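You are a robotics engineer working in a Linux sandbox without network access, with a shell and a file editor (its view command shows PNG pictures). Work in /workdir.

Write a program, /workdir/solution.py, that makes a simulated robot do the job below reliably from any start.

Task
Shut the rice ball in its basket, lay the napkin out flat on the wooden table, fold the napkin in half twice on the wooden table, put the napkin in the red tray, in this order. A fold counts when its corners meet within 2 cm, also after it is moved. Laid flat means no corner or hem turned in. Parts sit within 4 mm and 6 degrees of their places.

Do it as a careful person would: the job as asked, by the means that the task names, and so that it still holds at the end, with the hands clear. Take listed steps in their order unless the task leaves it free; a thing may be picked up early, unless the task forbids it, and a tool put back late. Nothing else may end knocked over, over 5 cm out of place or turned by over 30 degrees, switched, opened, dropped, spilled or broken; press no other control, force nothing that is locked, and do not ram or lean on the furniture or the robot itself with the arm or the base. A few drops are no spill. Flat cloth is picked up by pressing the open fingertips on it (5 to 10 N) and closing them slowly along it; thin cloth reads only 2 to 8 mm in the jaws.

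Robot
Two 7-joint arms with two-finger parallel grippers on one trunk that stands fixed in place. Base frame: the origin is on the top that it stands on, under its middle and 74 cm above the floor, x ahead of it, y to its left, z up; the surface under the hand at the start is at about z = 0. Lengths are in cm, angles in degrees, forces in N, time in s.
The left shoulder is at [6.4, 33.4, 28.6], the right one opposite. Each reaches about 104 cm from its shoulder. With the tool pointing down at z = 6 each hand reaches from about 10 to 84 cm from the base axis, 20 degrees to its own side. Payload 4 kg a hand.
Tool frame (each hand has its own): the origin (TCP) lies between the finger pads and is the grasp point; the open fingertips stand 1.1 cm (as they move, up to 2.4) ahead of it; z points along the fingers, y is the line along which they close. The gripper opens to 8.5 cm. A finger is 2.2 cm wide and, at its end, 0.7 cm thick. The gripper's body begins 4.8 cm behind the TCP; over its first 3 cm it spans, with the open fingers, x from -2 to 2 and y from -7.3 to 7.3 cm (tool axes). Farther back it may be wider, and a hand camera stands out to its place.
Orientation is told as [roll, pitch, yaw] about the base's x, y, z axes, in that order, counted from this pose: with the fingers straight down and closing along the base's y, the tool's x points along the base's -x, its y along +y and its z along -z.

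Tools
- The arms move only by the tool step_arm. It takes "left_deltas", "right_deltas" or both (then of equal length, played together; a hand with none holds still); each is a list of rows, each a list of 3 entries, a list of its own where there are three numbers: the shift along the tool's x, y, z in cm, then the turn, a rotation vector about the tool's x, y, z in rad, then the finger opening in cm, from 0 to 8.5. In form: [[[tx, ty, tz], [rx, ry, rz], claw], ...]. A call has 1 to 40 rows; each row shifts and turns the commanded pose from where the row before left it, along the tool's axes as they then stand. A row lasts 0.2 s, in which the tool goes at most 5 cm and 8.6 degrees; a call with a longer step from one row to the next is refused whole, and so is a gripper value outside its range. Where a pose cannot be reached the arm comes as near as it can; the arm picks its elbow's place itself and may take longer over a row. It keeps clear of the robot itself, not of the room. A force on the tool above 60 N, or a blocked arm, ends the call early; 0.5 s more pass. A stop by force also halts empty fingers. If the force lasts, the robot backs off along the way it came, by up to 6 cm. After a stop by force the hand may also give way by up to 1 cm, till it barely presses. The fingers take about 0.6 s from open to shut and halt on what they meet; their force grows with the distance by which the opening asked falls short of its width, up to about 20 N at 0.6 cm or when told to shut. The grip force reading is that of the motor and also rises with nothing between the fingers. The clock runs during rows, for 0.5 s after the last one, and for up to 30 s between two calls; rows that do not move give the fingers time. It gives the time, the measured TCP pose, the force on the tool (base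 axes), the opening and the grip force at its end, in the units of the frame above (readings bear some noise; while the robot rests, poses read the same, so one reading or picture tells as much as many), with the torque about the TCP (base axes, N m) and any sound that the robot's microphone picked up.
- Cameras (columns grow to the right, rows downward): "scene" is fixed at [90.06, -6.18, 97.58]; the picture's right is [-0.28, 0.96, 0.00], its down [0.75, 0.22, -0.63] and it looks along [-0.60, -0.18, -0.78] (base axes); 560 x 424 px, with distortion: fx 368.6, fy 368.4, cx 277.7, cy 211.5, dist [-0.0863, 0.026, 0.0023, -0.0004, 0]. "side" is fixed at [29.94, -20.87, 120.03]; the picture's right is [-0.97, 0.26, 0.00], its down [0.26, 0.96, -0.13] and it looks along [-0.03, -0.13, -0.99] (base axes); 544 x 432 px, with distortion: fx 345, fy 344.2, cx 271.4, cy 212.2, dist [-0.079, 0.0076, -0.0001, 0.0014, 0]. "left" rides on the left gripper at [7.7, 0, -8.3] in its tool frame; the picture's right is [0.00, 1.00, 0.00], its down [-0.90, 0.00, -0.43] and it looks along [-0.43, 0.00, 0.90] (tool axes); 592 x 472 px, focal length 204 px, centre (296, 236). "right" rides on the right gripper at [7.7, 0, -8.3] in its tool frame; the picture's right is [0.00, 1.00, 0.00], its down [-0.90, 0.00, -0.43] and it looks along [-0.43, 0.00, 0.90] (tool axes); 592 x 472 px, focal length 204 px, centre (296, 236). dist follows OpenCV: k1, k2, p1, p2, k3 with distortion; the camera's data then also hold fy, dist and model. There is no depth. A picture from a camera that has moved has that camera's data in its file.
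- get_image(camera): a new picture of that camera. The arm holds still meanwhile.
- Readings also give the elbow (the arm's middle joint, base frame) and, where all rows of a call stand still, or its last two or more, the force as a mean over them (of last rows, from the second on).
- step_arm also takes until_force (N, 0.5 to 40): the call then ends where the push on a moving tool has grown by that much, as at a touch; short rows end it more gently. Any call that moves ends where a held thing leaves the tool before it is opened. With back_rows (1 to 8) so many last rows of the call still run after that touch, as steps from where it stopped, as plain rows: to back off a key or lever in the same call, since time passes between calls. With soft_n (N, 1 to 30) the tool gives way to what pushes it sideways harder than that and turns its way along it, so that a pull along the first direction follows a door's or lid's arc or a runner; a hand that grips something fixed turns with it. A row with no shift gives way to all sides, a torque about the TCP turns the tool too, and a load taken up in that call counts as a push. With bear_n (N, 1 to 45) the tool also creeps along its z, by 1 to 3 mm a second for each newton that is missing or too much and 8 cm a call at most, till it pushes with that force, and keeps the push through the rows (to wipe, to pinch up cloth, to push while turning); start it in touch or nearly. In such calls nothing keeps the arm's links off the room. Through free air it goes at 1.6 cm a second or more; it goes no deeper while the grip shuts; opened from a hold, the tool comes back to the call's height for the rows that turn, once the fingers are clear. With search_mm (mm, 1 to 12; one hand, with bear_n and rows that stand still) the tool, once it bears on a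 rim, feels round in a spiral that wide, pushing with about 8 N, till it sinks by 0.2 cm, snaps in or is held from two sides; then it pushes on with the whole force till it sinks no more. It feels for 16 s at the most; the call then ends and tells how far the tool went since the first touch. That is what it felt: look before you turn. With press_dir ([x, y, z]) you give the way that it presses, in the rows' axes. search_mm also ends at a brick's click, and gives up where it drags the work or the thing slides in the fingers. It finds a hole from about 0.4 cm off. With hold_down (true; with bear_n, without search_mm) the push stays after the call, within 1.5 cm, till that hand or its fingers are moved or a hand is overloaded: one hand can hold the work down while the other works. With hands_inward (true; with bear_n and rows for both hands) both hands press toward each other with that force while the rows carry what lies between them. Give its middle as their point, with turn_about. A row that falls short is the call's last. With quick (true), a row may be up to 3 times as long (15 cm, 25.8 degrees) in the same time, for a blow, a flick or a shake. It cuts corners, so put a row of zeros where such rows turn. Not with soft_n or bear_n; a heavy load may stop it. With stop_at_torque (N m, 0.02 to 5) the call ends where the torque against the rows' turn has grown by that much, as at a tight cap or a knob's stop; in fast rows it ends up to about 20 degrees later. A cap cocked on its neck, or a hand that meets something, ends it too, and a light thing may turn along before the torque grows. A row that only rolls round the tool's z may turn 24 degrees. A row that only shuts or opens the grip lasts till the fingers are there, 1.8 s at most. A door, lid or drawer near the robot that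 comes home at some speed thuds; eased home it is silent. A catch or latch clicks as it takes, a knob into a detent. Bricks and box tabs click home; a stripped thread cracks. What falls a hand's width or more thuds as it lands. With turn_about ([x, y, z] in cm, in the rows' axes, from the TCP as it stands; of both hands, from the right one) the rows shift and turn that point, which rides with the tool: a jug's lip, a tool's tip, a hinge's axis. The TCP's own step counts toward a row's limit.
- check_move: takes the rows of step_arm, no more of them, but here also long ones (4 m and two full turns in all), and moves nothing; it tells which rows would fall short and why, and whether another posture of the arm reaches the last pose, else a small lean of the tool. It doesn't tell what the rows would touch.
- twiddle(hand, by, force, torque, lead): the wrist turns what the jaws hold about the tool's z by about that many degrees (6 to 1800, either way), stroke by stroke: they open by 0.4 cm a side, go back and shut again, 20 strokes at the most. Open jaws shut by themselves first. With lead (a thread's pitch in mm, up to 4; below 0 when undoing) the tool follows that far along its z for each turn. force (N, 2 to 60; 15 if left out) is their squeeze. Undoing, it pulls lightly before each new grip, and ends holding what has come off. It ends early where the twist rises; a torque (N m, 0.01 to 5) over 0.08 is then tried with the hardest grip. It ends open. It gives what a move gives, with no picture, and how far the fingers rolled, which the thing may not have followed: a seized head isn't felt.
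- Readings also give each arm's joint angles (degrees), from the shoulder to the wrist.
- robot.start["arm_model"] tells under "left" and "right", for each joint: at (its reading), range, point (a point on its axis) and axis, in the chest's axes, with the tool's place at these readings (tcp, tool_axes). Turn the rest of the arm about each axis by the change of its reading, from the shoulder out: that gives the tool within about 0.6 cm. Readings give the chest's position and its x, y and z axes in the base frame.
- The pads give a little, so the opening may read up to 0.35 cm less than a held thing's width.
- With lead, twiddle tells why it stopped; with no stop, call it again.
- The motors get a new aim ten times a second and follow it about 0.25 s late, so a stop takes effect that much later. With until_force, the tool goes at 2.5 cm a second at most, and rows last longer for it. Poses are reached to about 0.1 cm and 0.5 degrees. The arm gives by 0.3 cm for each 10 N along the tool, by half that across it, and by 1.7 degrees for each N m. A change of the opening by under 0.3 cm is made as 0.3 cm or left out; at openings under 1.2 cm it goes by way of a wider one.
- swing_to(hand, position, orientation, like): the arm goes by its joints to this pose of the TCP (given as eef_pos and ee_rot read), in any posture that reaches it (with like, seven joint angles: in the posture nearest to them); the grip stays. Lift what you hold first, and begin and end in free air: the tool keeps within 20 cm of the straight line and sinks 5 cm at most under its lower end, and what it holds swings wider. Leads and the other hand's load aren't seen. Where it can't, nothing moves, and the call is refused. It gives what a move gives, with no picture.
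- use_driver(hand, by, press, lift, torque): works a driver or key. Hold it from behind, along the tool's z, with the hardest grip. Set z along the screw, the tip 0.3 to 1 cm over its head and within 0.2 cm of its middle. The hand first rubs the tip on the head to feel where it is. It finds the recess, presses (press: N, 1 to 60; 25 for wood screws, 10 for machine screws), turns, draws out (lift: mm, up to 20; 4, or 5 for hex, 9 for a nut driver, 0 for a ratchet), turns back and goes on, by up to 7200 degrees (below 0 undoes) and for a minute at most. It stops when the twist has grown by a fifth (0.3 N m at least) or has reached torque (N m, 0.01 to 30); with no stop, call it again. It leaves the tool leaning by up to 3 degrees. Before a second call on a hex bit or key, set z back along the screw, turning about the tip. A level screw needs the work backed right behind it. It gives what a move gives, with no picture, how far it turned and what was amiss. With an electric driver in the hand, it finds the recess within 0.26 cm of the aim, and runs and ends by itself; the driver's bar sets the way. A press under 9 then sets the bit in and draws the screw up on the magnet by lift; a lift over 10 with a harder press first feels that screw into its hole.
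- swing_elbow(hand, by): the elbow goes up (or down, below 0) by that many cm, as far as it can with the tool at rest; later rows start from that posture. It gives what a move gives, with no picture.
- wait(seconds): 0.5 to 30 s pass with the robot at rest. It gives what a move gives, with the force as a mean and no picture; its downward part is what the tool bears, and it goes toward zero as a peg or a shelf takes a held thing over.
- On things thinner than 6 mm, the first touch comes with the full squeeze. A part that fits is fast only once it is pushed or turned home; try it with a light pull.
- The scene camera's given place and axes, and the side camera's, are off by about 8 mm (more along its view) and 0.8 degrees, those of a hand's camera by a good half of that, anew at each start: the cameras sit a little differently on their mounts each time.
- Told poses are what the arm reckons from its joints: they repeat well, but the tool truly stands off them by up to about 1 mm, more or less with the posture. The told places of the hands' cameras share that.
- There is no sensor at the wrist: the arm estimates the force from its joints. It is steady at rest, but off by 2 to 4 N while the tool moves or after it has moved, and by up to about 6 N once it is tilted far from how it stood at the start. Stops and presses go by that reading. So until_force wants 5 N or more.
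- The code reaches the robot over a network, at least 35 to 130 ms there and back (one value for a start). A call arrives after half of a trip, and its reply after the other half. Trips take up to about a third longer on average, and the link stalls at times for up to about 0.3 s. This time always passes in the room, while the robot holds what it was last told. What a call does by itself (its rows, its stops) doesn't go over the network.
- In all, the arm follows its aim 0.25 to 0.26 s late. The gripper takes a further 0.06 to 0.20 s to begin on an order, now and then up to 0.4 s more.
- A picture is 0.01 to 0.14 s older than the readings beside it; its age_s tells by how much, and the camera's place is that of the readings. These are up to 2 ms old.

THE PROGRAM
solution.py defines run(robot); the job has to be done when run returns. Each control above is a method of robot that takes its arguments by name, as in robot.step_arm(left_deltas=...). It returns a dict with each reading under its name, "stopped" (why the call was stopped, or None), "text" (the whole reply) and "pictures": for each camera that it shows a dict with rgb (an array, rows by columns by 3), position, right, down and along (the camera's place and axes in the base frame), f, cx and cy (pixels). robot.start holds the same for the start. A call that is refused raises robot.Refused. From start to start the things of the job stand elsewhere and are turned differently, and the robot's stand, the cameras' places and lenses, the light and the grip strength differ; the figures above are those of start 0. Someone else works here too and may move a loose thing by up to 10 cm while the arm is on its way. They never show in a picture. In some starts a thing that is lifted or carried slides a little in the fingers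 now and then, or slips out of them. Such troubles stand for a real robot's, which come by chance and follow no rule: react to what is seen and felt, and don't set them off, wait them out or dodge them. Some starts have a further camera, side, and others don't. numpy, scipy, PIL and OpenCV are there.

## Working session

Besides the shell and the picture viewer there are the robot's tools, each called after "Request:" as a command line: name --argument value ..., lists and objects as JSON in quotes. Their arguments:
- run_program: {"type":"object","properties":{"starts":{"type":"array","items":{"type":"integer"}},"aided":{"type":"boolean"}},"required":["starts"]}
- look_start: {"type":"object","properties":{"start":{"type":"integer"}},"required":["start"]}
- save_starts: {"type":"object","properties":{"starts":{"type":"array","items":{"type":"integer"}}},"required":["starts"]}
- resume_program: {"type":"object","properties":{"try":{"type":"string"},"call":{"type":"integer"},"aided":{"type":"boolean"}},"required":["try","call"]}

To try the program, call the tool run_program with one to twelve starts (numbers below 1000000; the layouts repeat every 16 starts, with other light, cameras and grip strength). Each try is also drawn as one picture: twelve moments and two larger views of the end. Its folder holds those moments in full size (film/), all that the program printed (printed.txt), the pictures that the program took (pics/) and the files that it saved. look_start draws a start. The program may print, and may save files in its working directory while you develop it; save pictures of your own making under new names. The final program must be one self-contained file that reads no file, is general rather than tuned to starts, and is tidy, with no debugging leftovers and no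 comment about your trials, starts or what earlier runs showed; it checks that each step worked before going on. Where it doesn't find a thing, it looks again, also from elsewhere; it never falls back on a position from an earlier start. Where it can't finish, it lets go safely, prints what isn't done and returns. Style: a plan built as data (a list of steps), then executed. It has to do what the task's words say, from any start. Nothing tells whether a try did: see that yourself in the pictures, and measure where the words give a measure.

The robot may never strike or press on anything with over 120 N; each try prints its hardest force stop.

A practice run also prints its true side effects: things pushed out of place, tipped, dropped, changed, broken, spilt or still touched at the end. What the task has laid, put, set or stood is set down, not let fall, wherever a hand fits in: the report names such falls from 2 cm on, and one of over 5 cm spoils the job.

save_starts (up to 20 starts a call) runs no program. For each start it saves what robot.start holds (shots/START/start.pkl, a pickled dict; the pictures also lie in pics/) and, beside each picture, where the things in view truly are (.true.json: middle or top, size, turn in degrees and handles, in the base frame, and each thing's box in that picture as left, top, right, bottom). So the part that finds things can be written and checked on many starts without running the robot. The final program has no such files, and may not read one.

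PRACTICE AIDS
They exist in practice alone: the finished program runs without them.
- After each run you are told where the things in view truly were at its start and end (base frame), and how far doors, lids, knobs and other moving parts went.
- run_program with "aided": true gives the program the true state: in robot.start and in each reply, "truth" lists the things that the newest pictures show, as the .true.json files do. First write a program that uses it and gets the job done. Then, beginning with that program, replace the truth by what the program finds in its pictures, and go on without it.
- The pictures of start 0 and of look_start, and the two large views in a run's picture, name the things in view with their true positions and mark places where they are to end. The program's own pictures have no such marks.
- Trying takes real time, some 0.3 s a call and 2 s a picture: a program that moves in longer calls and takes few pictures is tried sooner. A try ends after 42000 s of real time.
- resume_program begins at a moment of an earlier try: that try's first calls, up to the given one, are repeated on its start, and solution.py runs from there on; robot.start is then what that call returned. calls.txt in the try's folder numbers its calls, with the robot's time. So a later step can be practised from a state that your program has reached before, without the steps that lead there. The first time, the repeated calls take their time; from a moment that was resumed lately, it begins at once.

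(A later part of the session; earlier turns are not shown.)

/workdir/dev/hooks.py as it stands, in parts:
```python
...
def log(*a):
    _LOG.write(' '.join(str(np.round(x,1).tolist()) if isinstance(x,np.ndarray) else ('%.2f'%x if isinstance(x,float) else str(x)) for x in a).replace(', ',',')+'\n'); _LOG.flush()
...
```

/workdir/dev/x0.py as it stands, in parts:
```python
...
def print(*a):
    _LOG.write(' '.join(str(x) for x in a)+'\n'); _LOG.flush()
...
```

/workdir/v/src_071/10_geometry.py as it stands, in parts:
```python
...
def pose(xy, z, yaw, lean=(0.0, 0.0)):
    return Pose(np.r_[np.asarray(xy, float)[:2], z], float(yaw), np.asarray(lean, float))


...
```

```bash
cd /workdir; sed -n 18,62p runs/071_start168/log.txt | cut -c1-220; grep -n "60 N\|force on" runs/071_start169/log.txt runs/071_start170/log.txt | cut -c1-420
```

```text
STEP look_about True t=17 call 11
#12 t=19.3 step_ R [36.1,-29.4,35.0] [0,5,90] g8.52/0 F[-1,1,-1] el[6,-33,71] j7=-102 
#13 pic right
#14 t=22.2 step_ R [42.9,-41.0,18.6] [0,0,90] g8.52/0 F[-1,-1,0] el[18,-39,68] j7=-83 
#15 pic right
   SEEN basket [0.1,0.9]
#16 t=24.4 step_ R [36.0,-29.3,35.2] [0,5,90] g8.52/0 F[0,-1,0] el[5,-34,71] j7=-102 
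#17 pic right
#18 t=27.9 step_ R [43.1,-58.6,35.0] [0,5,90] g8.52/0 F[-2,0,0] el[16,-40,69] j7=-60 
#19 pic right
#20 t=30.5 step_ R [48.8,-55.8,15.6] [0,0,90] g8.52/0 F[-1,1,0] el[25,-45,64] j7=-65 
#21 pic right
   SEEN rice ball [1.2,1.1]
   BALL share 0.43 foot 0.76 [48.7,-63.7,3.2] 0
#22 t=33.4 step_ R [48.8,-63.5,15.0] [0,0,20] g7.52/0 F[-2,2,-1] el[28,-46,62] j7=-117 
#23 pic right
#24 t=37.9 step_ R [48.8,-63.6,5.4] [0,0,20] g7.52/0 F[-2,2,-1] el[32,-48,58] j7=-115 
#25 t=39.3 step_ R [48.8,-63.6,5.4] [0,0,20] g5.36/1 F[-2,1,-1] el[32,-48,58] j7=-114 
#26 t=40.6 step_ R [48.8,-63.6,5.4] [0,0,20] g5.28/4 F[-2,1,0] el[32,-48,58] j7=-114 
#27 t=43.1 step_ R [48.8,-63.6,5.4] [0,0,20] g5.20/0 F[-2,1,-1] el[32,-48,58] j7=-114 !! stopped in row 3 (right hand): the held thing left the tool; the commanded pose is now the measured one
#28 t=44.3 step_ R [48.8,-63.6,5.4] [0,0,20] g4.84/6 F[-2,2,-1] el[32,-48,58] j7=-114 
#29 t=46.5 step_ R [48.8,-63.6,5.3] [0,0,20] g4.76/0 F[0,1,-1] el[32,-48,58] j7=-114 !! stopped in row 3 (right hand): the held thing left the tool; the commanded pose is now the measured one
#30 t=48.4 step_ R [48.8,-63.6,5.4] [0,0,20] g4.64/1 F[0,2,0] el[32,-48,58] j7=-114 !! stopped in row 3 (right hand): the held thing left the tool; the commanded pose is now the measured one
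#31 t=50.2 step_ R [48.8,-63.6,5.4] [0,0,20] g4.52/1 F[0,1,0] el[32,-48,58] j7=-114 !! stopped in row 3 (right hand): the held thing left the tool; the commanded pose is now the measured one
#32 t=51.7 step_ R [48.8,-63.6,15.0] [0,0,20] g7.48/0 F[1,1,0] el[29,-45,62] j7=-116 
STEP put_ball_in_basket False t=52 call 32
#33 t=53.1 step_ R [56.1,-61.1,15.7] [0,0,20] g7.48/0 F[0,0,0] el[33,-44,59] j7=-123 
#34 pic right
   SEEN rice ball [0.4,1.2]
   BALL share 0.44 foot 0.82 [48.7,-63.6,3.2] 0
#35 t=54.7 step_ R [48.7,-63.5,15.0] [0,0,20] g7.48/0 F[1,2,-2] el[28,-45,62] j7=-116 
#36 pic right
#37 t=59.2 step_ R [48.8,-63.4,5.4] [0,0,20] g7.48/0 F[-1,1,0] el[32,-47,58] j7=-114 
#38 t=60.5 step_ R [48.8,-63.4,5.4] [0,0,20] g5.28/0 F[0,1,0] el[32,-47,58] j7=-114 
#39 t=62.1 step_ R [48.8,-63.4,5.4] [0,0,20] g5.16/0 F[-1,1,0] el[32,-47,58] j7=-114 
#40 t=63.7 step_ R [48.8,-63.4,5.4] [0,0,20] g5.00/0 F[-1,1,0] el[32,-47,58] j7=-114 
#41 t=65.2 step_ R [48.8,-63.4,5.4] [0,0,20] g4.88/0 F[-1,1,0] el[32,-47,58] j7=-114 
#42 t=66.6 step_ R [48.8,-63.4,5.4] [0,0,20] g4.72/0 F[-1,1,0] el[32,-47,58] j7=-114 
#43 t=68.2 step_ R [48.8,-63.4,5.4] [0,0,20] g4.56/1 F[-1,1,-1] el[32,-47,58] j7=-114 
#44 t=69.9 step_ R [48.8,-63.4,5.4] [0,0,20] g4.48/3 F[0,1,-2] el[32,-47,58] j7=-114 !! stopped in row 3 (right hand): the held thing left the tool; the commanded pose is now the measured one
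#45 t=71.5 step_ R [48.7,-63.5,15.0] [0,0,20] g7.56/0 F[-1,2,-1] el[29,-45,62] j7=-115 
STEP put_ball_in_basket False t=72 call 45
#46 t=73.1 step_ R [56.0,-60.8,15.7] [0,0,20] g7.56/0 F[-1,2,1] el[33,-44,59] j7=-122 
#47 pic right
   SEEN rice ball [0.8,1.7]
runs/071_start169/log.txt:48:#35 t=55.0 step_ R [47.4,-50.5,9.9] [0,0,175] g5.57/0 F[2,0,0] el[27,-43,64] j7=17 !! stops so far: 1,the hardest at 60 N / stopped in row 1 (right hand): the force on the tool passed its limit at 60 N (the readings are from after the stop); the commanded pose is now the measured one
runs/071_start169/log.txt:49:#36 t=56.6 step_ R [47.4,-50.4,15.5] [0,0,175] g5.57/0 F[2,0,-1] el[24,-42,66] j7=17 !! stops so far: 1,the hardest at 60 N
runs/071_start169/log.txt:50:#37 t=57.6 step_ R [47.4,-50.4,15.5] [0,0,175] g7.55/0 F[2,0,-1] el[24,-42,66] j7=17 !! stops so far: 1,the hardest at 60 N
runs/071_start169/log.txt:51:#38 t=59.0 step_ R [39.9,-49.7,18.7] [0,0,175] g7.55/0 F[2,0,0] el[17,-39,69] j7=21 !! stops so far: 1,the hardest at 60 N
runs/071_start169/log.txt:55:#40 t=61.7 step_ R [35.2,-81.0,17.6] [0,0,175] g7.55/0 F[2,2,-1] el[20,-56,61] j7=55 !! stops so far: 1,the hardest at 60 N
runs/071_start169/log.txt:59:#42 t=63.9 step_ R [43.1,-82.1,15.0] [0,0,-160] g5.04/0 F[0,0,0] el[24,-59,56] j7=72 !! stops so far: 1,the hardest at 60 N
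runs/071_start169/log.txt:61:#44 t=67.7 step_ R [42.9,-82.0,7.3] [0,0,-160] g5.04/0 F[2,-1,0] el[25,-61,54] j7=72 !! stops so far: 1,the hardest at 60 N
runs/071_start169/log.txt:62:#45 t=69.2 step_ R [42.9,-82.1,7.6] [0,0,-160] g2.16/38 F[2,-1,2] el[25,-61,54] j7=72 !! stops so far: 1,the hardest at 60 N
runs/071_start169/log.txt:63:#46 t=71.2 step_ R [43.0,-82.0,17.9] [0,0,-160] g2.16/38 F[1,0,-1] el[24,-58,57] j7=72 !! stops so far: 1,the hardest at 60 N
runs/071_start169/log.txt:64:#47 t=73.6 step_ R [40.2,-53.2,18.7] [0,0,-160] g2.16/38 F[0,-1,-1] el[17,-42,68] j7=48 !! stops so far: 1,the hardest at 60 N
runs/071_start169/log.txt:67:#49 t=75.5 step_ R [47.6,-50.6,15.9] [0,0,-160] g2.16/38 F[1,0,1] el[24,-43,65] j7=40 !! stops so far: 1,the hardest at 60 N
runs/071_start169/log.txt:68:#50 t=78.6 step_ R [47.6,-50.7,11.2] [0,0,-160] g2.16/38 F[1,0,1] el[26,-44,64] j7=39 !! stops so far: 1,the hardest at 60 N / stopped in row 13 (right hand): the force on the tool changed by as much as was asked; the commanded pose now lies on the row's line,as far along as the tool got
runs/071_start169/log.txt:69:   SEAT 11.24 stopped in row 13 (right hand): the force on the tool changed by as much as was asked; the commanded pose now lies on the row's line,as far along as the tool got
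runs/071_start169/log.txt:70:#51 t=80.0 step_ R [47.6,-50.7,11.2] [0,0,-160] g4.99/0 F[1,0,0] el[26,-44,64] j7=39 !! stops so far: 1,the hardest at 60 N
runs/071_start169/log.txt:71:#52 t=81.4 step_ R [47.6,-50.6,18.2] [0,0,-160] g4.99/0 F[1,0,0] el[22,-42,66] j7=40 !! stops so far: 1,the hardest at 60 N
runs/071_start169/log.txt:72:#53 t=82.8 step_ R [40.4,-53.4,20.7] [0,0,-160] g4.99/0 F[1,0,0] el[17,-41,68] j7=49 !! stops so far: 1,the hardest at 60 N
runs/071_start169/log.txt:77:#55 t=85.0 step_ L [34.1,-1.7,29.0] [0,5,-180] g8.51/0 F[1,0,1] el[16,24,69] j7=-59 !! stops so far: 1,the hardest at 60 N
runs/071_start169/log.txt:80:#57 t=87.3 step_ L [41.5,-7.9,6.5] [0,0,-168] g3.17/0 F[1,-1,0] el[28,12,58] j7=-66 !! stops so far: 1,the hardest at 60 N
runs/071_start169/log.txt:81:#58 t=89.2 step_ L [41.6,-8.0,3.4] [0,0,-168] g3.17/0 F[0,1,2] el[29,11,56] j7=-66 !! stops so far: 1,the hardest at 60 N
runs/071_start169/log.txt:82:#59 t=90.5 step_ L [41.6,-7.9,3.5] [0,0,-168] g0.40/35 F[1,0,1] el[29,11,56] j7=-66 !! stops so far: 1,the hardest at 60 N
runs/071_start169/log.txt:83:#60 t=93.3 step_ L [36.6,15.2,3.4] [0,0,-180] g0.40/34 F[1,0,1] el[28,24,63] j7=-44 !! stops so far: 1,the hardest at 60 N
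runs/071_start169/log.txt:84:#61 t=94.2 step_ L [36.6,15.2,3.4] [0,0,-180] g2.48/0 F[1,-1,0] el[28,24,63] j7=-44 !! stops so far: 1,the hardest at 60 N
runs/071_start169/log.txt:85:#62 t=95.8 step_ L [36.6,15.1,12.4] [0,0,-180] g2.48/0 F[1,0,-1] el[21,29,67] j7=-41 !! stops so far: 1,the hardest at 60 N
runs/071_start169/log.txt:86:#63 t=97.6 step_ L [32.8,21.3,29.0] [0,5,180] g2.48/0 F[2,1,0] el[4,34,71] j7=-25 !! stops so far: 1,the hardest at 60 N
runs/071_start169/log.txt:90:#65 t=99.5 step_ L [37.0,26.9,24.0] [0,0,180] g2.48/0 F[0,1,-1] el[10,33,70] j7=-11 R [35.4,-65.9,29.4] [0,3,180] g4.99/0 F[1,0,-1] el[14,-43,69] j7=51 !! stops so far: 1,the hardest at 60 N
runs/071_start169/log.txt:93:#67 t=102.2 step_ L [37.0,27.0,24.0] [0,0,-180] g2.48/0 F[-1,0,0] el[10,33,70] j7=-13 R [30.6,-37.0,37.4] [0,3,180] g4.99/0 F[1,0,0] el[-2,-30,70] j7=15 !! stops so far: 1,the hardest at 60 N
runs/071_start169/log.txt:96:#69 t=106.7 swing R [10.5,-73.9,29.3] [0,3,180] g4.99/0 F[2,0,0] el[6,-44,69] j7=88 !! stops so far: 1,the hardest at 60 N
runs/071_start169/log.txt:97:#70 t=107.5 step_ R [10.6,-73.8,29.4] [0,3,-180] g4.99/0 F[3,0,0] el[7,-44,69] j7=87 !! stops so far: 1,the hardest at 60 N
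runs/071_start169/log.txt:98:#71 t=108.3 step_ L [37.0,27.0,24.0] [0,0,-180] g2.48/0 F[-1,0,-1] el[10,33,70] j7=-13 !! stops so far: 1,the hardest at 60 N
runs/071_start169/log.txt:102:#73 t=110.5 step_ R [11.1,-78.0,8.4] [0,0,-178] g4.99/0 F[0,0,1] el[9,-57,63] j7=87 !! stops so far: 1,the hardest at 60 N
runs/071_start169/log.txt:103:#74 t=112.0 step_ R [11.0,-77.9,2.6] [0,0,-178] g4.99/0 F[2,0,0] el[9,-61,60] j7=87 !! stops so far: 1,the hardest at 60 N
runs/071_start169/log.txt:104:#75 t=113.6 step_ R [11.0,-78.0,2.2] [0,0,-178] g5.04/2 F[3,1,8] el[9,-61,60] j7=87 !! stops so far: 1,the hardest at 60 N
runs/071_start169/log.txt:105:#76 t=120.6 step_ R [11.0,-78.1,2.6] [0,0,-178] g0.51/6 F[1,2,10] el[9,-61,60] j7=87 !! stops so far: 1,the hardest at 60 N
runs/071_start169/log.txt:106:#77 t=121.3 step_ R [11.0,-78.1,2.6] [0,0,-178] g0.48/6 F[1,1,8] el[9,-61,60] j7=87 !! stops so far: 1,the hardest at 60 N
runs/071_start169/log.txt:107:#78 t=122.5 step_ R [11.0,-78.0,2.6] [0,0,-178] g0.19/38 F[1,0,1] el[9,-61,60] j7=87 !! stops so far: 1,the hardest at 60 N
runs/071_start169/log.txt:110:#79 t=129.8 step_ R [32.3,8.0,45.6] [0,0,-180] g0.19/38 F[1,-1,-1] el[25,-20,64] j7=-73 !! stops so far: 1,the hardest at 60 N
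runs/071_start169/log.txt:111:#80 t=131.4 swing R [32.3,7.9,45.7] [0,0,-180] g0.19/37 F[2,1,-1] el[21,-19,65] j7=-66 !! right hand out of reach,approached as far as the arm can: row 1 / stops so far: 1,the hardest at 60 N
runs/071_start169/log.txt:113:#81 t=136.4 step_ R [32.1,-38.0,15.4] [0,0,180] g0.19/38 F[1,2,-1] el[12,-35,70] j7=9 !! stops so far: 1,the hardest at 60 N
runs/071_start169/log.txt:114:#82 t=139.9 step_ L [32.1,-5.0,21.1] [0,5,90] g2.48/0 F[0,0,1] el[22,24,66] j7=23 !! stops so far: 1,the hardest at 60 N
runs/071_start169/log.txt:118:#84 t=141.6 step_ L [34.0,-7.3,12.4] [0,0,108] g6.00/0 F[1,-1,0] el[26,17,62] j7=2 !! stops so far: 1,the hardest at 60 N
runs/071_start169/log.txt:122:#86 t=143.7 step_ L [34.0,-7.5,2.4] [0,0,108] g6.00/0 F[0,0,1] el[29,12,57] j7=-1 !! stops so far: 1,the hardest at 60 N
runs/071_start169/log.txt:123:#87 t=145.3 step_ L [34.1,-7.5,1.9] [0,0,108] g6.05/2 F[-1,2,7] el[29,12,57] j7=-1 !! stops so far: 1,the hardest at 60 N
runs/071_start169/log.txt:124:#88 t=147.9 step_ L [34.1,-9.0,2.4] [0,0,108] g0.16/38 F[0,4,7] el[29,11,57] j7=-1 !! stops so far: 1,the hardest at 60 N
runs/071_start169/log.txt:125:#89 t=148.6 step_ L [34.1,-9.0,2.4] [0,0,108] g0.16/38 F[0,4,7] el[29,11,57] j7=-1 !! stops so far: 1,the hardest at 60 N
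runs/071_start169/log.txt:126:#90 t=149.8 step_ L [34.1,-9.3,2.6] [0,0,108] g0.16/38 F[1,-1,0] el[29,11,57] j7=-1 !! stops so far: 1,the hardest at 60 N
runs/071_start169/log.txt:129:#91 t=153.5 step_ L [50.8,8.8,32.4] [0,0,90] g0.16/38 F[0,-1,0] el[27,29,65] j7=51 R [50.8,-22.8,32.4] [0,0,-177] g0.19/38 F[1,1,0] el[21,-33,68] j7=-14 !! stops so far: 1,the hardest at 60 N
runs/071_start169/log.txt:131:#92 t=157.1 step_ L [50.7,13.9,32.5] [0,0,90] g0.16/38 F[0,-2,0] el[25,32,66] j7=56 R [50.8,-28.0,32.4] [0,0,-176] g0.19/38 F[1,4,-1] el[20,-34,68] j7=-6 !! stops so far: 1,the hardest at 60 N
runs/071_start169/log.txt:133:#93 t=161.1 step_ L [19.9,13.6,4.0] [4,0,90] g0.16/38 F[0,-2,0] el[23,22,65] j7=10 R [20.6,-28.4,4.1] [-1,-20,-176] g0.19/38 F[1,2,1] el[28,-33,64] j7=-14 !! stops so far: 1,the hardest at 60 N
runs/071_start169/log.txt:135:#94 t=162.8 step_ R [20.7,-28.4,4.1] [-1,-20,-176] g4.99/0 F[0,-1,0] el[28,-33,64] j7=-14 !! stops so far: 1,the hardest at 60 N
runs/071_start169/log.txt:136:#95 t=164.4 step_ R [20.7,-28.4,13.2] [-1,-20,-176] g4.99/0 F[2,0,-1] el[16,-34,69] j7=-9 !! stops so far: 1,the hardest at 60 N
runs/071_start169/log.txt:137:#96 t=166.4 step_ R [28.5,-14.5,29.0] [0,5,-176] g4.99/0 F[1,0,0] el[4,-34,71] j7=-37 !! stops so far: 1,the hardest at 60 N
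runs/071_start169/log.txt:141:#98 t=168.7 step_ R [42.8,-8.8,12.5] [0,0,-178] g6.00/0 F[1,0,1] el[28,-27,64] j7=-48 !! stops so far: 1,the hardest at 60 N
runs/071_start169/log.txt:145:#100 t=170.8 step_ R [42.8,-8.6,2.4] [0,0,-178] g6.00/0 F[1,-1,0] el[33,-23,59] j7=-52 !! stops so far: 1,the hardest at 60 N
runs/071_start169/log.txt:146:#101 t=172.3 step_ R [42.9,-8.6,1.9] [0,0,-178] g6.05/1 F[0,-1,6] el[33,-23,59] j7=-53 !! stops so far: 1,the hardest at 60 N
runs/071_start169/log.txt:147:#102 t=175.4 step_ R [41.8,-7.4,2.4] [0,0,-179] g0.16/38 F[6,-3,7] el[32,-22,60] j7=-55 !! stops so far: 1,the hardest at 60 N
runs/071_start169/log.txt:148:#103 t=176.2 step_ R [41.8,-7.4,2.4] [0,0,-179] g0.16/38 F[6,-3,7] el[32,-22,60] j7=-55 !! stops so far: 1,the hardest at 60 N
runs/071_start169/log.txt:149:#104 t=177.3 step_ R [41.5,-7.4,2.5] [0,0,-179] g0.16/37 F[2,0,-1] el[32,-22,60] j7=-55 !! stops so far: 1,the hardest at 60 N
runs/071_start169/log.txt:152:#105 t=181.5 step_ L [13.0,7.0,38.2] [10,10,46] g0.16/38 F[1,0,0] el[4,34,71] j7=77 R [13.4,-21.1,38.4] [18,-17,132] g0.16/37 F[1,0,0] el[-2,-35,70] j7=-71 !! stops so far: 1,the hardest at 60 N
runs/071_start169/log.txt:154:#106 t=184.2 step_ L [13.3,9.2,38.7] [14,14,47] g0.16/38 F[0,-3,-2] el[4,34,71] j7=85 R [13.5,-23.4,38.7] [19,-18,132] g0.16/38 F[0,5,0] el[-2,-35,70] j7=-65 !! stops so far: 1,the hardest at 60 N / stopped in row 9 (right hand): the force on the tool changed by as much as was asked; the commanded pose now lies on the row's line,as far along as the tool got
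runs/071_start169/log.txt:156:#107 t=188.7 step_ L [52.0,8.9,2.6] [0,0,45] g0.16/38 F[0,-1,1] el[38,27,55] j7=84 R [52.0,-23.1,2.8] [0,0,135] g0.16/38 F[0,3,1] el[35,-30,59] j7=-65 !! stops so far: 1,the hardest at 60 N
runs/071_start169/log.txt:158:#108 t=191.1 step_ L [51.9,8.9,2.6] [1,0,45] g4.96/0 F[0,0,1] el[38,27,55] j7=84 R [52.0,-23.1,2.8] [0,0,135] g5.04/0 F[1,2,0] el[35,-30,59] j7=-65 !! stops so far: 1,the hardest at 60 N
runs/071_start169/log.txt:159:#109 t=192.7 step_ L [51.9,8.9,11.7] [0,0,45] g4.96/0 F[2,0,0] el[34,29,59] j7=88 R [52.0,-23.1,11.8] [0,0,135] g5.04/0 F[2,1,-1] el[30,-31,63] j7=-64 !! stops so far: 1,the hardest at 60 N
runs/071_start169/log.txt:160:#110 t=195.4 swing L [37.0,27.0,24.0] [0,0,45] g4.96/0 F[2,0,1] el[10,33,70] j7=124 !! stops so far: 1,the hardest at 60 N
runs/071_start169/log.txt:161:#111 t=196.2 step_ L [37.0,27.0,23.9] [0,0,45] g4.96/0 F[1,0,0] el[10,33,70] j7=124 !! stops so far: 1,the hardest at 60 N
runs/071_start169/log.txt:162:#112 t=199.1 step_ R [28.0,-7.1,37.3] [0,3,180] g5.04/0 F[2,1,0] el[8,-33,71] j7=-54 !! stops so far: 1,the hardest at 60 N
runs/071_start169/log.txt:168:#114 t=202.0 step_ L [21.1,4.2,5.1] [0,0,0] g1.95/0 F[-1,0,1] el[20,17,65] j7=100 R [22.0,-20.8,5.2] [0,-18,-180] g1.95/0 F[1,1,1] el[27,-29,65] j7=-28 !! stops so far: 1,the hardest at 60 N
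runs/071_start169/log.txt:169:#115 t=203.2 step_ L [21.2,4.2,2.8] [0,0,0] g1.95/0 F[0,0,0] el[21,15,64] j7=98 R [22.2,-20.8,3.0] [0,-18,-180] g1.95/0 F[1,1,1] el[30,-28,63] j7=-29 !! stops so far: 1,the hardest at 60 N
< truncated lines 113-327 >
...uns/071_start170/log.txt:258:#163 t=300.7 step_ R [59.0,-23.6,10.2] [60,0,13] g5.99/0 F[-4,-1,2] el[42,-44,47] j7=-130 !! stops so far: 1,the hardest at 60 N
runs/071_start170/log.txt:259:#164 t=307.8 swing L [58.9,2.5,10.2] [-60,0,-11] g2.00/0 F[0,1,1] el[43,31,49] j7=-134 !! stops so far: 1,the hardest at 60 N
runs/071_start170/log.txt:260:#165 t=309.1 step_ L [58.9,2.5,10.2] [-60,0,-11] g5.99/0 F[0,-1,1] el[43,31,49] j7=-135 !! stops so far: 1,the hardest at 60 N
runs/071_start170/log.txt:261:#166 t=310.9 swing L [58.9,2.5,10.2] [-60,1,-11] g5.99/0 F[1,0,1] el[42,24,48] j7=-131 !! stops so far: 1,the hardest at 60 N
runs/071_start170/log.txt:262:#167 t=312.6 swing R [59.0,-23.6,10.2] [60,0,13] g5.99/0 F[-3,-1,2] el[44,-38,46] j7=-124 !! stops so far: 1,the hardest at 60 N
runs/071_start170/log.txt:265:#168 t=319.4 step_ L [58.0,-3.0,-0.1] [-60,0,-11] g5.99/0 F[1,2,0] el[44,21,41] j7=-125 R [58.0,-18.1,-0.1] [60,0,13] g5.99/0 F[-4,-2,3] el[46,-35,40] j7=-118 !! stops so far: 1,the hardest at 60 N
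runs/071_start170/log.txt:266:#169 t=321.7 step_ L [58.2,-1.9,1.2] [-60,0,-11] g1.84/0 F[2,0,0] el[44,21,42] j7=-125 R [58.2,-19.2,1.3] [60,0,13] g1.57/0 F[-4,0,3] el[46,-36,41] j7=-118 !! stops so far: 1,the hardest at 60 N
runs/071_start170/log.txt:267:#170 t=332.5 step_ L [58.2,-2.0,1.3] [-60,0,-11] g0.20/31 F[3,-1,4] el[44,21,42] j7=-125 R [58.2,-19.1,1.4] [60,0,13] g0.29/6 F[-4,1,6] el[46,-36,41] j7=-119 !! stops so far: 1,the hardest at 60 N
runs/071_start170/log.txt:271:#171 t=337.4 step_ L [34.5,-2.3,10.7] [43,-56,-133] g0.20/31 F[0,-1,0] el[37,19,54] j7=33 R [34.6,-19.8,10.6] [-43,-56,135] g0.23/4 F[-4,2,2] el[35,-49,55] j7=30 !! stops so far: 1,the hardest at 60 N
runs/071_start170/log.txt:275:#174 t=339.8 step_ L [28.9,-2.6,7.8] [53,-29,-163] g0.20/30 F[1,-1,-1] el[34,14,54] j7=62 R [28.8,-19.8,7.8] [-53,-29,159] g0.23/5 F[-3,2,1] el[34,-50,55] j7=70 !! stops so far: 1,the hardest at 60 N
runs/071_start170/log.txt:279:#177 t=342.4 step_ L [25.2,-2.9,4.3] [46,-7,178] g0.20/30 F[1,-1,2] el[28,9,55] j7=82 R [25.2,-19.5,4.3] [-47,-7,-173] g0.29/6 F[-4,3,2] el[35,-46,56] j7=92 !! stops so far: 1,the hardest at 60 N
runs/071_start170/log.txt:283:#180 t=344.3 step_ L [24.0,-3.0,2.9] [44,0,171] g0.20/31 F[2,0,1] el[26,7,54] j7=92 R [24.3,-19.5,2.9] [-44,0,-161] g0.29/5 F[-2,2,1] el[36,-44,56] j7=100 !! stops so far: 1,the hardest at 60 N
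runs/071_start170/log.txt:289:#183 t=346.3 step_ L [23.9,-2.9,3.4] [44,0,171] g2.00/0 F[2,1,0] el[26,7,55] j7=91 R [24.2,-19.5,3.4] [-44,0,-161] g1.96/0 F[-2,0,2] el[35,-44,56] j7=99 !! stops so far: 1,the hardest at 60 N
runs/071_start170/log.txt:290:#184 t=351.5 step_ L [23.6,1.2,5.3] [44,1,170] g2.00/0 F[2,2,-1] el[42,38,51] j7=164 R [24.4,-24.0,5.1] [-44,0,-161] g1.96/0 F[-2,2,2] el[33,-45,59] j7=94 !! the left upper arm leant on something,up to 54 N / hardest press of base,trunk or arm so far: 52 N / stops so far: 2,the hardest at 60 N / stopped in row 7 (left hand): the arm was blocked (upper arm on something outside); the comma
runs/071_start170/log.txt:294:#185 t=352.6 step_ L [23.3,0.9,6.1] [44,1,170] g2.00/0 F[1,2,-1] el[41,38,52] j7=162 !! the left upper arm leant on something,up to 37 N / hardest press of base,trunk or arm so far: 52 N / stops so far: 3,the hardest at 60 N / stopped in row 3 (left hand): the arm was blocked (upper arm on something outside); the commanded pose is now the meas
runs/071_start170/log.txt:295:#186 t=362.1 swing L [37.0,27.0,24.0] [0,0,170] g2.00/0 F[-1,-1,-1] el[10,33,71] j7=-0 !! the left upper arm leant on something,up to 20 N / hardest press of base,trunk or arm so far: 52 N / stops so far: 3,the hardest at 60 N
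runs/071_start170/log.txt:296:#187 t=362.9 step_ L [37.0,26.9,24.0] [0,0,170] g2.00/0 F[0,-1,-1] el[10,33,71] j7=-0 !! hardest press of base,trunk or arm so far: 52 N / stops so far: 3,the hardest at 60 N
runs/071_start170/log.txt:297:#188 t=366.6 step_ R [25.2,-11.0,21.4] [0,3,180] g1.96/0 F[0,-1,1] el[8,-31,71] j7=-54 !! hardest press of base,trunk or arm so far: 52 N / stops so far: 3,the hardest at 60 N
runs/071_start170/log.txt:303:#190 t=370.4 step_ R [31.6,-8.5,5.3] [0,0,-90] g8.24/0 F[0,0,1] el[25,-21,64] j7=32 !! hardest press of base,trunk or arm so far: 52 N / stops so far: 3,the hardest at 60 N
runs/071_start170/log.txt:304:#191 t=371.6 step_ R [31.6,-8.4,2.1] [0,0,-90] g8.24/0 F[-1,0,1] el[26,-19,62] j7=30 !! hardest press of base,trunk or arm so far: 52 N / stops so far: 3,the hardest at 60 N
runs/071_start170/log.txt:305:#192 t=373.4 step_ R [31.6,-8.4,1.6] [0,0,-90] g8.24/0 F[-1,0,2] el[27,-18,62] j7=30 !! hardest press of base,trunk or arm so far: 52 N / stops so far: 3,the hardest at 60 N
runs/071_start170/log.txt:306:#193 t=378.3 step_ R [48.0,-10.4,1.4] [0,0,-180] g8.28/2 F[-1,0,6] el[31,-17,58] j7=-17 !! hardest press of base,trunk or arm so far: 52 N / stops so far: 3,the hardest at 60 N
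runs/071_start170/log.txt:307:#194 t=379.7 step_ R [48.1,-10.4,7.2] [0,0,-180] g8.21/0 F[0,0,-1] el[28,-18,61] j7=-19 !! hardest press of base,trunk or arm so far: 52 N / stops so far: 3,the hardest at 60 N
runs/071_start170/log.txt:309:#195 t=383.2 step_ L [37.1,27.0,24.0] [0,0,170] g2.00/0 F[0,-1,0] el[10,33,70] j7=-1 R [45.8,-17.8,23.3] [0,3,-90] g8.21/0 F[1,1,0] el[20,-31,68] j7=68 !! hardest press of base,trunk or arm so far: 52 N / stops so far: 3,the hardest at 60 N
runs/071_start170/log.txt:316:#197 t=387.0 step_ R [47.6,-9.8,5.3] [0,0,180] g8.21/0 F[0,1,1] el[29,-17,60] j7=-20 !! hardest press of base,trunk or arm so far: 52 N / stops so far: 3,the hardest at 60 N
runs/071_start170/log.txt:317:#198 t=388.2 step_ R [47.6,-9.6,2.1] [0,0,-180] g8.21/0 F[0,1,1] el[30,-16,59] j7=-19 !! hardest press of base,trunk or arm so far: 52 N / stops so far: 3,the hardest at 60 N
runs/071_start170/log.txt:318:#199 t=390.1 step_ R [47.6,-9.7,1.5] [0,0,-180] g8.24/1 F[0,-1,4] el[31,-16,58] j7=-19 !! hardest press of base,trunk or arm so far: 52 N / stops so far: 3,the hardest at 60 N
runs/071_start170/log.txt:319:#200 t=392.1 step_ R [52.2,-10.4,1.5] [0,0,-180] g8.24/1 F[-1,2,5] el[33,-17,57] j7=-17 !! hardest press of base,trunk or arm so far: 52 N / stops so far: 3,the hardest at 60 N
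runs/071_start170/log.txt:320:#201 t=393.6 step_ R [52.2,-10.4,7.3] [0,0,-180] g8.21/0 F[-1,1,1] el[30,-18,60] j7=-18 !! hardest press of base,trunk or arm so far: 52 N / stops so far: 3,the hardest at 60 N
runs/071_start170/log.txt:322:#202 t=397.1 step_ L [37.0,27.0,24.0] [0,0,170] g2.00/0 F[0,-1,0] el[10,33,71] j7=-1 R [50.1,-17.8,23.3] [0,3,-90] g8.21/0 F[0,-1,-1] el[24,-31,67] j7=68 !! hardest press of base,trunk or arm so far: 52 N / stops so far: 3,the hardest at 60 N
runs/071_start170/log.txt:330:#204 t=399.6 step_ R [36.9,-36.0,24.0] [0,0,-90] g8.21/0 F[0,0,2] el[10,-34,70] j7=95 !! hardest press of base,trunk or arm so far: 52 N / stops so far: 3,the hardest at 60 N
runs/071_start170/log.txt:331:#205 t=401.0 step_ L [33.0,21.4,29.1] [0,5,-180] g2.00/0 F[1,0,1] el[4,34,71] j7=-26 !! hardest press of base,trunk or arm so far: 52 N / stops so far: 3,the hardest at 60 N
runs/071_start170/log.txt:334:#207 t=403.4 step_ L [37.1,15.2,6.4] [0,0,-179] g3.20/0 F[1,0,-2] el[25,25,65] j7=-35 !! hardest press of base,trunk or arm so far: 52 N / stops so far: 3,the hardest at 60 N
runs/071_start170/log.txt:335:#208 t=405.2 step_ L [37.3,15.4,3.4] [0,0,-179] g3.20/0 F[0,1,1] el[28,23,63] j7=-36 !! hardest press of base,trunk or arm so far: 52 N / stops so far: 3,the hardest at 60 N
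runs/071_start170/log.txt:336:#209 t=406.6 step_ L [37.3,15.4,3.4] [0,0,-179] g0.40/28 F[1,1,2] el[27,23,63] j7=-36 !! hardest press of base,trunk or arm so far: 52 N / stops so far: 3,the hardest at 60 N
runs/071_start170/log.txt:337:#210 t=409.9 step_ L [27.2,-12.3,3.5] [0,0,-180] g0.40/28 F[2,0,-1] el[19,6,58] j7=-64 !! hardest press of base,trunk or arm so far: 52 N / stops so far: 3,the hardest at 60 N
runs/071_start170/log.txt:338:#211 t=411.1 step_ L [27.2,-12.3,3.5] [0,0,-180] g2.48/0 F[2,1,-1] el[19,6,58] j7=-64 !! hardest press of base,trunk or arm so far: 52 N / stops so far: 3,the hardest at 60 N
runs/071_start170/log.txt:339:#212 t=412.8 step_ L [27.2,-12.3,12.5] [0,0,-180] g2.48/0 F[0,0,-2] el[17,11,62] j7=-64 !! hardest press of base,trunk or arm so far: 52 N / stops so far: 3,the hardest at 60 N
runs/071_start170/log.txt:340:#213 t=414.6 step_ L [29.1,-6.0,29.1] [0,5,-180] g2.48/0 F[0,-1,-1] el[13,21,68] j7=-63 !! hardest press of base,trunk or arm so far: 52 N / stops so far: 3,the hardest at 60 N
runs/071_start170/log.txt:344:#215 t=419.2 swing L [59.1,1.8,10.2] [-60,0,-11] g2.48/0 F[2,2,1] el[43,31,49] j7=-135 !! hardest press of base,trunk or arm so far: 52 N / stops so far: 3,the hardest at 60 N
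runs/071_start170/log.txt:345:#216 t=420.5 step_ L [59.0,1.8,10.2] [-60,0,-11] g5.99/0 F[1,2,2] el[43,31,49] j7=-136 !! hardest press of base,trunk or arm so far: 52 N / stops so far: 3,the hardest at 60 N
runs/071_start170/log.txt:346:#217 t=432.6 swing R [59.1,-22.8,10.3] [60,0,13] g8.21/0 F[-3,0,1] el[42,-43,47] j7=-130 !! hardest press of base,trunk or arm so far: 52 N / stops so far: 3,the hardest at 60 N
runs/071_start170/log.txt:347:#218 t=433.9 step_ R [59.2,-22.8,10.2] [60,0,13] g5.99/0 F[-3,0,1] el[43,-43,47] j7=-131 !! hardest press of base,trunk or arm so far: 52 N / stops so far: 3,the hardest at 60 N
runs/071_start170/log.txt:348:#219 t=435.6 swing L [59.0,1.8,10.2] [-60,0,-11] g5.99/0 F[1,2,1] el[42,23,48] j7=-132 !! hardest press of base,trunk or arm so far: 52 N / stops so far: 3,the hardest at 60 N
runs/071_start170/log.txt:349:#220 t=437.3 swing R [59.2,-22.9,10.2] [60,0,13] g5.99/0 F[-3,1,1] el[44,-37,46] j7=-124 !! hardest press of base,trunk or arm so far: 52 N / stops so far: 3,the hardest at 60 N
runs/071_start170/log.txt:352:#221 t=444.2 step_ L [58.2,-3.7,-0.1] [-60,0,-11] g5.99/0 F[1,1,1] el[44,20,40] j7=-126 R [58.1,-17.2,-0.1] [60,0,13] g5.99/0 F[-4,1,3] el[47,-35,40] j7=-118 !! hardest press of base,trunk or arm so far: 52 N / stops so far: 3,the hardest at 60 N
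runs/071_start170/log.txt:353:#222 t=446.0 step_ L [58.4,-2.6,1.2] [-60,0,-11] g1.80/0 F[2,1,1] el[44,21,41] j7=-127 R [58.4,-18.3,1.3] [60,0,13] g1.84/0 F[-4,1,3] el[46,-35,41] j7=-119 !! hardest press of base,trunk or arm so far: 52 N / stops so far: 3,the hardest at 60 N
runs/071_start170/log.txt:354:#223 t=452.8 step_ L [58.4,-2.9,1.5] [-60,0,-12] g0.32/31 F[1,0,3] el[44,21,41] j7=-127 R [58.4,-18.2,1.3] [60,0,13] g0.40/31 F[-4,2,5] el[46,-35,41] j7=-119 !! hardest press of base,trunk or arm so far: 52 N / stops so far: 3,the hardest at 60 N
runs/071_start170/log.txt:358:#224 t=459.2 step_ L [18.0,7.2,21.5] [-24,-48,-87] g0.29/31 F[0,-5,1] el[16,29,69] j7=-43 R [17.7,-7.2,21.4] [24,-48,86] g0.36/31 F[-3,8,1] el[16,-31,69] j7=-45 !! hardest press of base,trunk or arm so far: 52 N / stops so far: 3,the hardest at 60 N
runs/071_start170/log.txt:359:#225 t=460.8 wait !! hardest press of base,trunk or arm so far: 52 N / stops so far: 3,the hardest at 60 N
runs/071_start170/log.txt:362:#226 t=465.5 step_ L [35.6,7.4,3.7] [-40,0,-12] g0.32/30 F[2,-5,2] el[34,19,57] j7=-99 R [35.7,-7.0,3.8] [40,0,13] g0.40/31 F[-3,7,1] el[34,-24,58] j7=-102 !! hardest press of base,trunk or arm so far: 52 N / stops so far: 3,the hardest at 60 N
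runs/071_start170/log.txt:365:#227 t=468.2 step_ L [35.8,7.7,4.1] [-40,0,-12] g2.00/0 F[0,0,0] el[33,19,57] j7=-101 R [35.8,-7.3,4.2] [40,0,13] g1.96/0 F[-3,0,1] el[34,-24,59] j7=-104 !! hardest press of base,trunk or arm so far: 52 N / stops so far: 3,the hardest at 60 N
runs/071_start170/log.txt:366:#228 t=471.2 step_ L [35.7,12.7,14.2] [-40,0,-12] g2.00/0 F[2,0,0] el[26,24,65] j7=-116 R [35.9,-12.3,14.3] [39,0,13] g1.96/0 F[-2,0,1] el[25,-28,66] j7=-120 !! hardest press of base,trunk or arm so far: 52 N / stops so far: 3,the hardest at 60 N
runs/071_start170/log.txt:369:#229 t=475.2 swing L [37.0,27.0,24.0] [0,0,-51] g2.00/0 F[2,1,0] el[10,33,70] j7=-139 !! hardest press of base,trunk or arm so far: 52 N / stops so far: 3,the hardest at 60 N
runs/071_start170/log.txt:370:#230 t=476.0 step_ L [37.0,26.9,24.1] [0,0,-51] g2.00/0 F[1,1,1] el[10,33,70] j7=-140 !! hardest press of base,trunk or arm so far: 52 N / stops so far: 3,the hardest at 60 N
runs/071_start170/log.txt:371:#231 t=480.0 swing R [20.4,0.1,21.3] [0,3,180] g1.96/0 F[0,-1,0] el[10,-25,70] j7=-71 !! hardest press of base,trunk or arm so far: 52 N / stops so far: 3,the hardest at 60 N
runs/071_start170/log.txt:372:#232 t=480.9 step_ R [20.4,0.1,21.3] [0,3,-180] g1.96/0 F[0,-1,0] el[10,-25,70] j7=-71 !! hardest press of base,trunk or arm so far: 52 N / stops so far: 3,the hardest at 60 N
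runs/071_start170/log.txt:379:#234 t=485.8 swing R [37.0,-36.0,24.0] [0,0,180] g1.96/0 F[0,-1,1] el[10,-34,70] j7=6 !! hardest press of base,trunk or arm so far: 52 N / stops so far: 3,the hardest at 60 N
runs/071_start170/log.txt:380:#235 t=486.6 step_ R [37.0,-36.0,24.0] [0,0,180] g1.96/0 F[0,-1,1] el[10,-34,70] j7=6 !! hardest press of base,trunk or arm so far: 52 N / stops so far: 3,the hardest at 60 N
runs/071_start170/log.txt:381:#236 t=491.0 step_ L [29.0,-5.9,29.1] [0,5,180] g2.00/0 F[0,2,1] el[18,24,68] j7=-74 !! hardest press of base,trunk or arm so far: 52 N / stops so far: 3,the hardest at 60 N
runs/071_start170/log.txt:384:#238 t=493.2 step_ L [27.8,-11.9,6.5] [0,0,-179] g3.20/0 F[0,-1,2] el[26,11,59] j7=-85 !! hardest press of base,trunk or arm so far: 52 N / stops so far: 3,the hardest at 60 N
runs/071_start170/log.txt:385:#239 t=495.0 step_ L [27.7,-12.1,3.4] [0,0,-179] g3.20/0 F[1,-1,1] el[26,10,57] j7=-86 !! hardest press of base,trunk or arm so far: 52 N / stops so far: 3,the hardest at 60 N
runs/071_start170/log.txt:386:#240 t=496.4 step_ L [27.7,-12.1,3.4] [0,0,-179] g0.40/28 F[1,-2,1] el[27,10,57] j7=-85 !! hardest press of base,trunk or arm so far: 52 N / stops so far: 3,the hardest at 60 N
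runs/071_start170/log.txt:387:#241 t=498.4 step_ L [40.3,-12.4,3.4] [0,0,-178] g0.40/28 F[1,0,0] el[32,11,53] j7=-73 !! hardest press of base,trunk or arm so far: 52 N / stops so far: 3,the hardest at 60 N
runs/071_start170/log.txt:388:#242 t=499.6 step_ L [40.2,-12.5,3.4] [0,0,-178] g2.48/0 F[1,0,0] el[32,11,53] j7=-73 !! hardest press of base,trunk or arm so far: 52 N / stops so far: 3,the hardest at 60 N
runs/071_start170/log.txt:389:#243 t=501.2 step_ L [40.1,-12.5,12.5] [0,0,-178] g2.48/0 F[-1,1,0] el[30,14,57] j7=-70 !! hardest press of base,trunk or arm so far: 52 N / stops so far: 3,the hardest at 60 N
runs/071_start170/log.txt:390:#244 t=503.1 step_ L [34.9,-6.3,29.1] [0,5,180] g2.48/0 F[2,0,0] el[21,22,66] j7=-68 !! hardest press of base,trunk or arm so far: 52 N / stops so far: 3,the hardest at 60 N
runs/071_start170/log.txt:394:#246 t=505.9 step_ L [37.0,27.0,23.9] [0,0,180] g2.48/0 F[0,-2,1] el[11,34,70] j7=-14 R [37.0,-36.0,24.0] [0,0,180] g1.96/0 F[0,-1,1] el[10,-34,70] j7=6 !! hardest press of base,trunk or arm so far: 52 N / stops so far: 3,the hardest at 60 N
```

```bash
cd /workdir; cat > dev/lg.sh <<'E'
#!/bin/bash
# lg.sh RUN START from to [width]: log lines of calls from..to, without the repeated notes
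awk -v a=$3 -v b=$4 '/^#/{n=substr($1,2)+0} n>=a&&n<=b' /workdir/runs/$1_start$2/log.txt | sed -E 's/(hardest press of base,trunk or arm so far: [0-9]+ N|stops so far: [0-9]+,the hardest at [0-9]+ N)( \/ )?//g; s/ !! *$//; s/; the commanded pose.*//; s/ step_//' | grep -v "NAP " | cut -c1-${5:-170}
E
chmod +x dev/lg.sh; python3 - <<'E'
import glob,re
for d in sorted(glob.glob('runs/0[4-7]*_start*')):
    if d[5:8] not in ('044','058','069','071'): continue
    L=open(d+'/log.txt').read().split('\n'); out=[]; on=False
    for l in L:
        if 'BALL share' in l: on=True; k=0; seq=[]
        if on:
            m=re.match(r'#\d+ t=\S+ (\w+) .*g([\d.]+)/(\d+)',l)
            if m and float(m[2])<6: seq.append('%s/%s%s'%(m[2],m[3],'!' if 'left the tool' in l else ''))
            if 'GRIP' in l or l.startswith('STEP'): on=False; out.append(' '.join(seq)+(' =>'+l.split('GRIP')[1] if 'GRIP' in l else ' FAIL'))
    print(d[5:8],d[-3:],' || '.join(out)[:150])
E
```

```text
044 112 5.40/1 5.28/4 5.20/8 => 5.00 5.20 7.70
044 113 5.35/1 5.47/0 5.21/4 5.16/5 5.12/8 => 4.70 5.12 8.90
044 114 5.37/1 5.28/3 5.16/7 => 5.00 5.16 7.40
044 115 5.31/2 5.28/4 5.18/8 => 5.00 5.18 7.40
044 116 5.37/0 5.29/2 5.21/5 5.13/8 => 4.85 5.13 8.50
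044 117 5.36/1 5.28/3 5.20/6 5.12/11 => 4.85 5.12 10.90
044 118 5.47/2! 5.36/5 5.33/9 => 5.00 5.33 8.40
044 119 5.37/0 5.29/3 5.21/7 => 5.00 5.21 6.40
044 120 5.35/1 5.28/2 5.21/5 5.16/10 => 4.85 5.16 8.90
044 121 5.36/1 5.24/3 5.21/5 5.17/9 => 4.85 5.11 9.00
044 122 5.37/1 5.28/2 5.19/6 5.16/7 => 4.85 5.16 8.00
044 123 5.36/1 5.24/3 5.16/6 5.12/9 => 4.85 5.12 9.40
058 128 5.36/1 5.28/3! 5.21/6 5.13/10 => 4.85 5.13 9.10
058 129 5.36/1 5.24/4 5.17/8 => 5.00 5.17 7.20
058 130 5.35/2 5.28/3 5.21/6 5.11/12 => 4.85 5.11 12.30
058 131 5.36/2 5.28/3 5.20/7 => 5.00 5.20 6.90
058 132 5.37/1 5.29/3 5.14/7 => 5.00 5.22 6.50
058 133 5.37/1 5.28/3 5.17/7 => 5.00 5.17 7.00
058 134 5.41/6 5.36/6 5.29/12 => 5.00 5.29 11.60
058 135 5.37/1 5.29/4 5.14/9 => 5.00 5.14 9.50
058 140 5.36/0 5.24/3 5.16/6 5.12/8 => 4.85 5.12 9.10
058 141 5.36/1 5.28/2 5.20/4 5.16/7 => 4.85 5.16 6.60
058 142 5.36/1 5.24/4 5.15/6 5.12/10 => 4.85 5.08 10.70
058 143 5.35/1 5.28/4 5.16/8 => 5.00 5.16 8.20
069 144 5.36/1 5.33/4 5.26/6 5.15/12 => 4.85 5.15 11.10
069 145 5.38/1 5.28/2! 5.18/4 5.15/6 5.12/10 => 4.70 5.12 10.20
069 146 5.35/2 5.28/3 5.21/6 5.14/9 => 4.85 5.14 9.30
069 147 5.36/1 5.29/3 5.20/7 => 5.00 5.20 6.70
069 148 5.35/1 5.15/0! 5.05/3 5.00/5 4.92/12 => 4.70 4.92 12.70
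069 149 5.36/1 5.28/2 5.21/6 5.17/9 => 4.85 5.17 9.10
069 150 5.43/3 5.36/5 5.32/7 => 5.00 5.32 7.90
069 151 5.31/2 5.25/3 5.20/5 5.12/8 => 4.85 5.12 8.10
069 152 5.32/1 5.24/3 5.20/6 5.12/9 => 4.85 5.12 8.60
069 153 5.36/1 5.24/4 5.20/6 5.11/11 => 4.85 5.11 10.90
069 154 5.35/0 5.28/3 5.20/8 => 5.00 5.20 8.10
069 155 5.37/1 5.31/2 5.25/5 5.19/7 => 4.85 5.19 7.70
071 160 5.40/1 5.28/5 5.24/8 => 5.00 5.24 7.70
071 161 5.36/2 5.28/4 5.16/8 => 5.00 5.16 7.60
071 162 5.36/1 5.29/3 5.20/6 5.12/10 => 4.85 5.12 9.60
071 163 5.36/1 5.32/3 5.24/6 5.20/9 => 4.85 5.20 8.20
071 164 5.36/1 5.24/4 5.15/9 => 5.00 5.15 8.70
071 165 5.36/0 5.04/22 5.18/7 => 5.00 5.18 7.60
071 166 5.40/2 5.35/5 5.27/8 => 5.00 5.27 7.60
071 167 5.36/0 5.28/2 5.24/4 5.16/6 5.16/9 => 4.70 5.16 8.40
071 168 5.36/1 5.28/4 5.20/0! 4.84/6 4.76/0! 4.64/1! 4.52/1! FAIL || 5.28/0 5.16/0 5.00/0 4.88/0 4.72/0 4.56/1 4.48/3! FAIL || 5.32/0 5.20/0 4.92/0 4.92/0 4.7
071 169 5.36/1 5.28/3 5.20/6 5.12/11 => 4.85 5.12 11.40
071 170 5.36/1 5.27/3 5.20/5 5.11/9 => 4.85 5.11 9.10
071 171 5.36/1 5.28/2 5.19/6 5.17/9 => 4.85 5.17 9.00
```

```bash
cd /workdir; dev/lg.sh 071 169 24 39; for s in 160 161 162 163 164 165 166 167 168 169 170 171; do grep -A1 "IN z" runs/071_start$s/log.txt | tr '\n' ' ' | cut -c1-130; echo; done
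```

```text
#24 t=38.8 R [34.2,-62.5,5.1] [0,0,175] g7.52/0 F[-1,0,1] el[23,-51,63] j7=43 
#25 t=40.4 R [34.2,-62.5,5.1] [0,0,175] g5.36/1 F[-1,0,1] el[23,-51,63] j7=43 
#26 t=41.7 R [34.2,-62.5,5.1] [0,0,175] g5.28/3 F[-1,0,1] el[23,-51,63] j7=43 
#27 t=43.1 R [34.2,-62.5,5.1] [0,0,175] g5.20/6 F[-1,0,1] el[23,-51,63] j7=43 
#28 t=44.5 R [34.2,-62.5,5.1] [0,0,175] g5.12/11 F[-1,0,1] el[23,-51,63] j7=43 
#29 t=45.6 wait 
   GRIP 4.85 5.12 11.40
#30 t=47.4 R [34.1,-62.6,15.5] [0,0,175] g5.12/11 F[1,0,-2] el[18,-46,67] j7=43 
#31 t=49.0 R [40.0,-50.0,18.6] [0,0,175] g5.12/11 F[-1,-1,-1] el[17,-39,69] j7=21 
#32 pic right
   SEEN basket [-0.7,-0.8]
#33 t=50.7 R [47.6,-50.4,15.5] [0,0,175] g5.12/11 F[0,0,-2] el[24,-42,66] j7=16 
#34 t=54.1 R [47.4,-50.5,9.8] [0,0,175] g5.12/11 F[1,2,0] el[27,-43,64] j7=16 
   IN z 9.84 None 11.30
#35 t=55.0 R [47.4,-50.5,9.9] [0,0,175] g5.57/0 F[2,0,0] el[27,-43,64] j7=17 !! stopped in row 1 (right hand): the force on the tool passed its limit at 60 N (the reading
#36 t=56.6 R [47.4,-50.4,15.5] [0,0,175] g5.57/0 F[2,0,-1] el[24,-42,66] j7=17
#37 t=57.6 R [47.4,-50.4,15.5] [0,0,175] g7.55/0 F[2,0,-1] el[24,-42,66] j7=17
#38 t=59.0 R [39.9,-49.7,18.7] [0,0,175] g7.55/0 F[2,0,0] el[17,-39,69] j7=21
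#39 pic right
   SEEN basket [-1.7,-0.4]
STEP put_ball_in_basket True t=59 call 39
   IN z 9.86 None 7.50 #36 t=56.6 step_ R [42.8,-52.2,9.9] [0,0,175] g5.53/0 F[-1,0,0] el[23,-47,64] j7=10  

   IN z 9.90 None 7.70 #34 t=55.3 step_ R [45.6,-45.6,9.9] [0,0,90] g5.64/0 F[1,0,-1] el[25,-43,65] j7=-81  

   IN z 9.87 None 10.20 #36 t=56.5 step_ R [43.8,-55.7,9.9] [0,0,90] g5.56/0 F[-2,0,-1] el[26,-43,64] j7=-52  

   IN z 9.87 None 8.60 #35 t=52.7 step_ R [45.6,-49.7,9.9] [0,0,90] g5.52/0 F[-1,1,0] el[26,-43,64] j7=-70  

   IN z 9.91 None 9.60 #34 t=51.6 step_ R [45.2,-48.0,9.9] [0,0,90] g5.59/0 F[-1,1,2] el[26,-42,65] j7=-70  

   IN z 9.81 None 7.30 #31 t=48.5 step_ R [50.2,-52.0,9.9] [0,0,90] g5.54/0 F[0,0,1] el[30,-40,62] j7=-59  

   IN z 9.95 None 7.50 #35 t=56.7 step_ R [46.6,-57.6,10.0] [0,0,105] g5.71/0 F[2,1,-1] el[28,-45,63] j7=-39  

   IN z 9.85 None 8.40 #36 t=55.8 step_ R [46.8,-50.2,10.0] [0,0,115] g5.49/0 F[0,-1,1] el[25,-47,63] j7=-55  

   IN z 9.43 None 6.70 #64 t=100.0 step_ R [43.2,-49.0,9.4] [0,0,20] g4.80/0 F[-1,1,0] el[27,-38,65] j7=-125  

   IN z 9.84 None 11.30 #35 t=55.0 step_ R [47.4,-50.5,9.9] [0,0,175] g5.57/0 F[2,0,0] el[27,-43,64] j7=17 !! stops so far: 1,the 

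   IN z 9.80 None 9.20 #35 t=55.5 step_ R [46.5,-53.6,9.8] [0,0,170] g5.56/0 F[0,-1,0] el[25,-48,63] j7=8 !! stops so far: 1,the h

   IN z 9.84 None 8.40 #37 t=57.1 step_ R [43.1,-51.7,9.8] [0,0,13] g5.60/0 F[1,2,1] el[25,-43,65] j7=-140  
```

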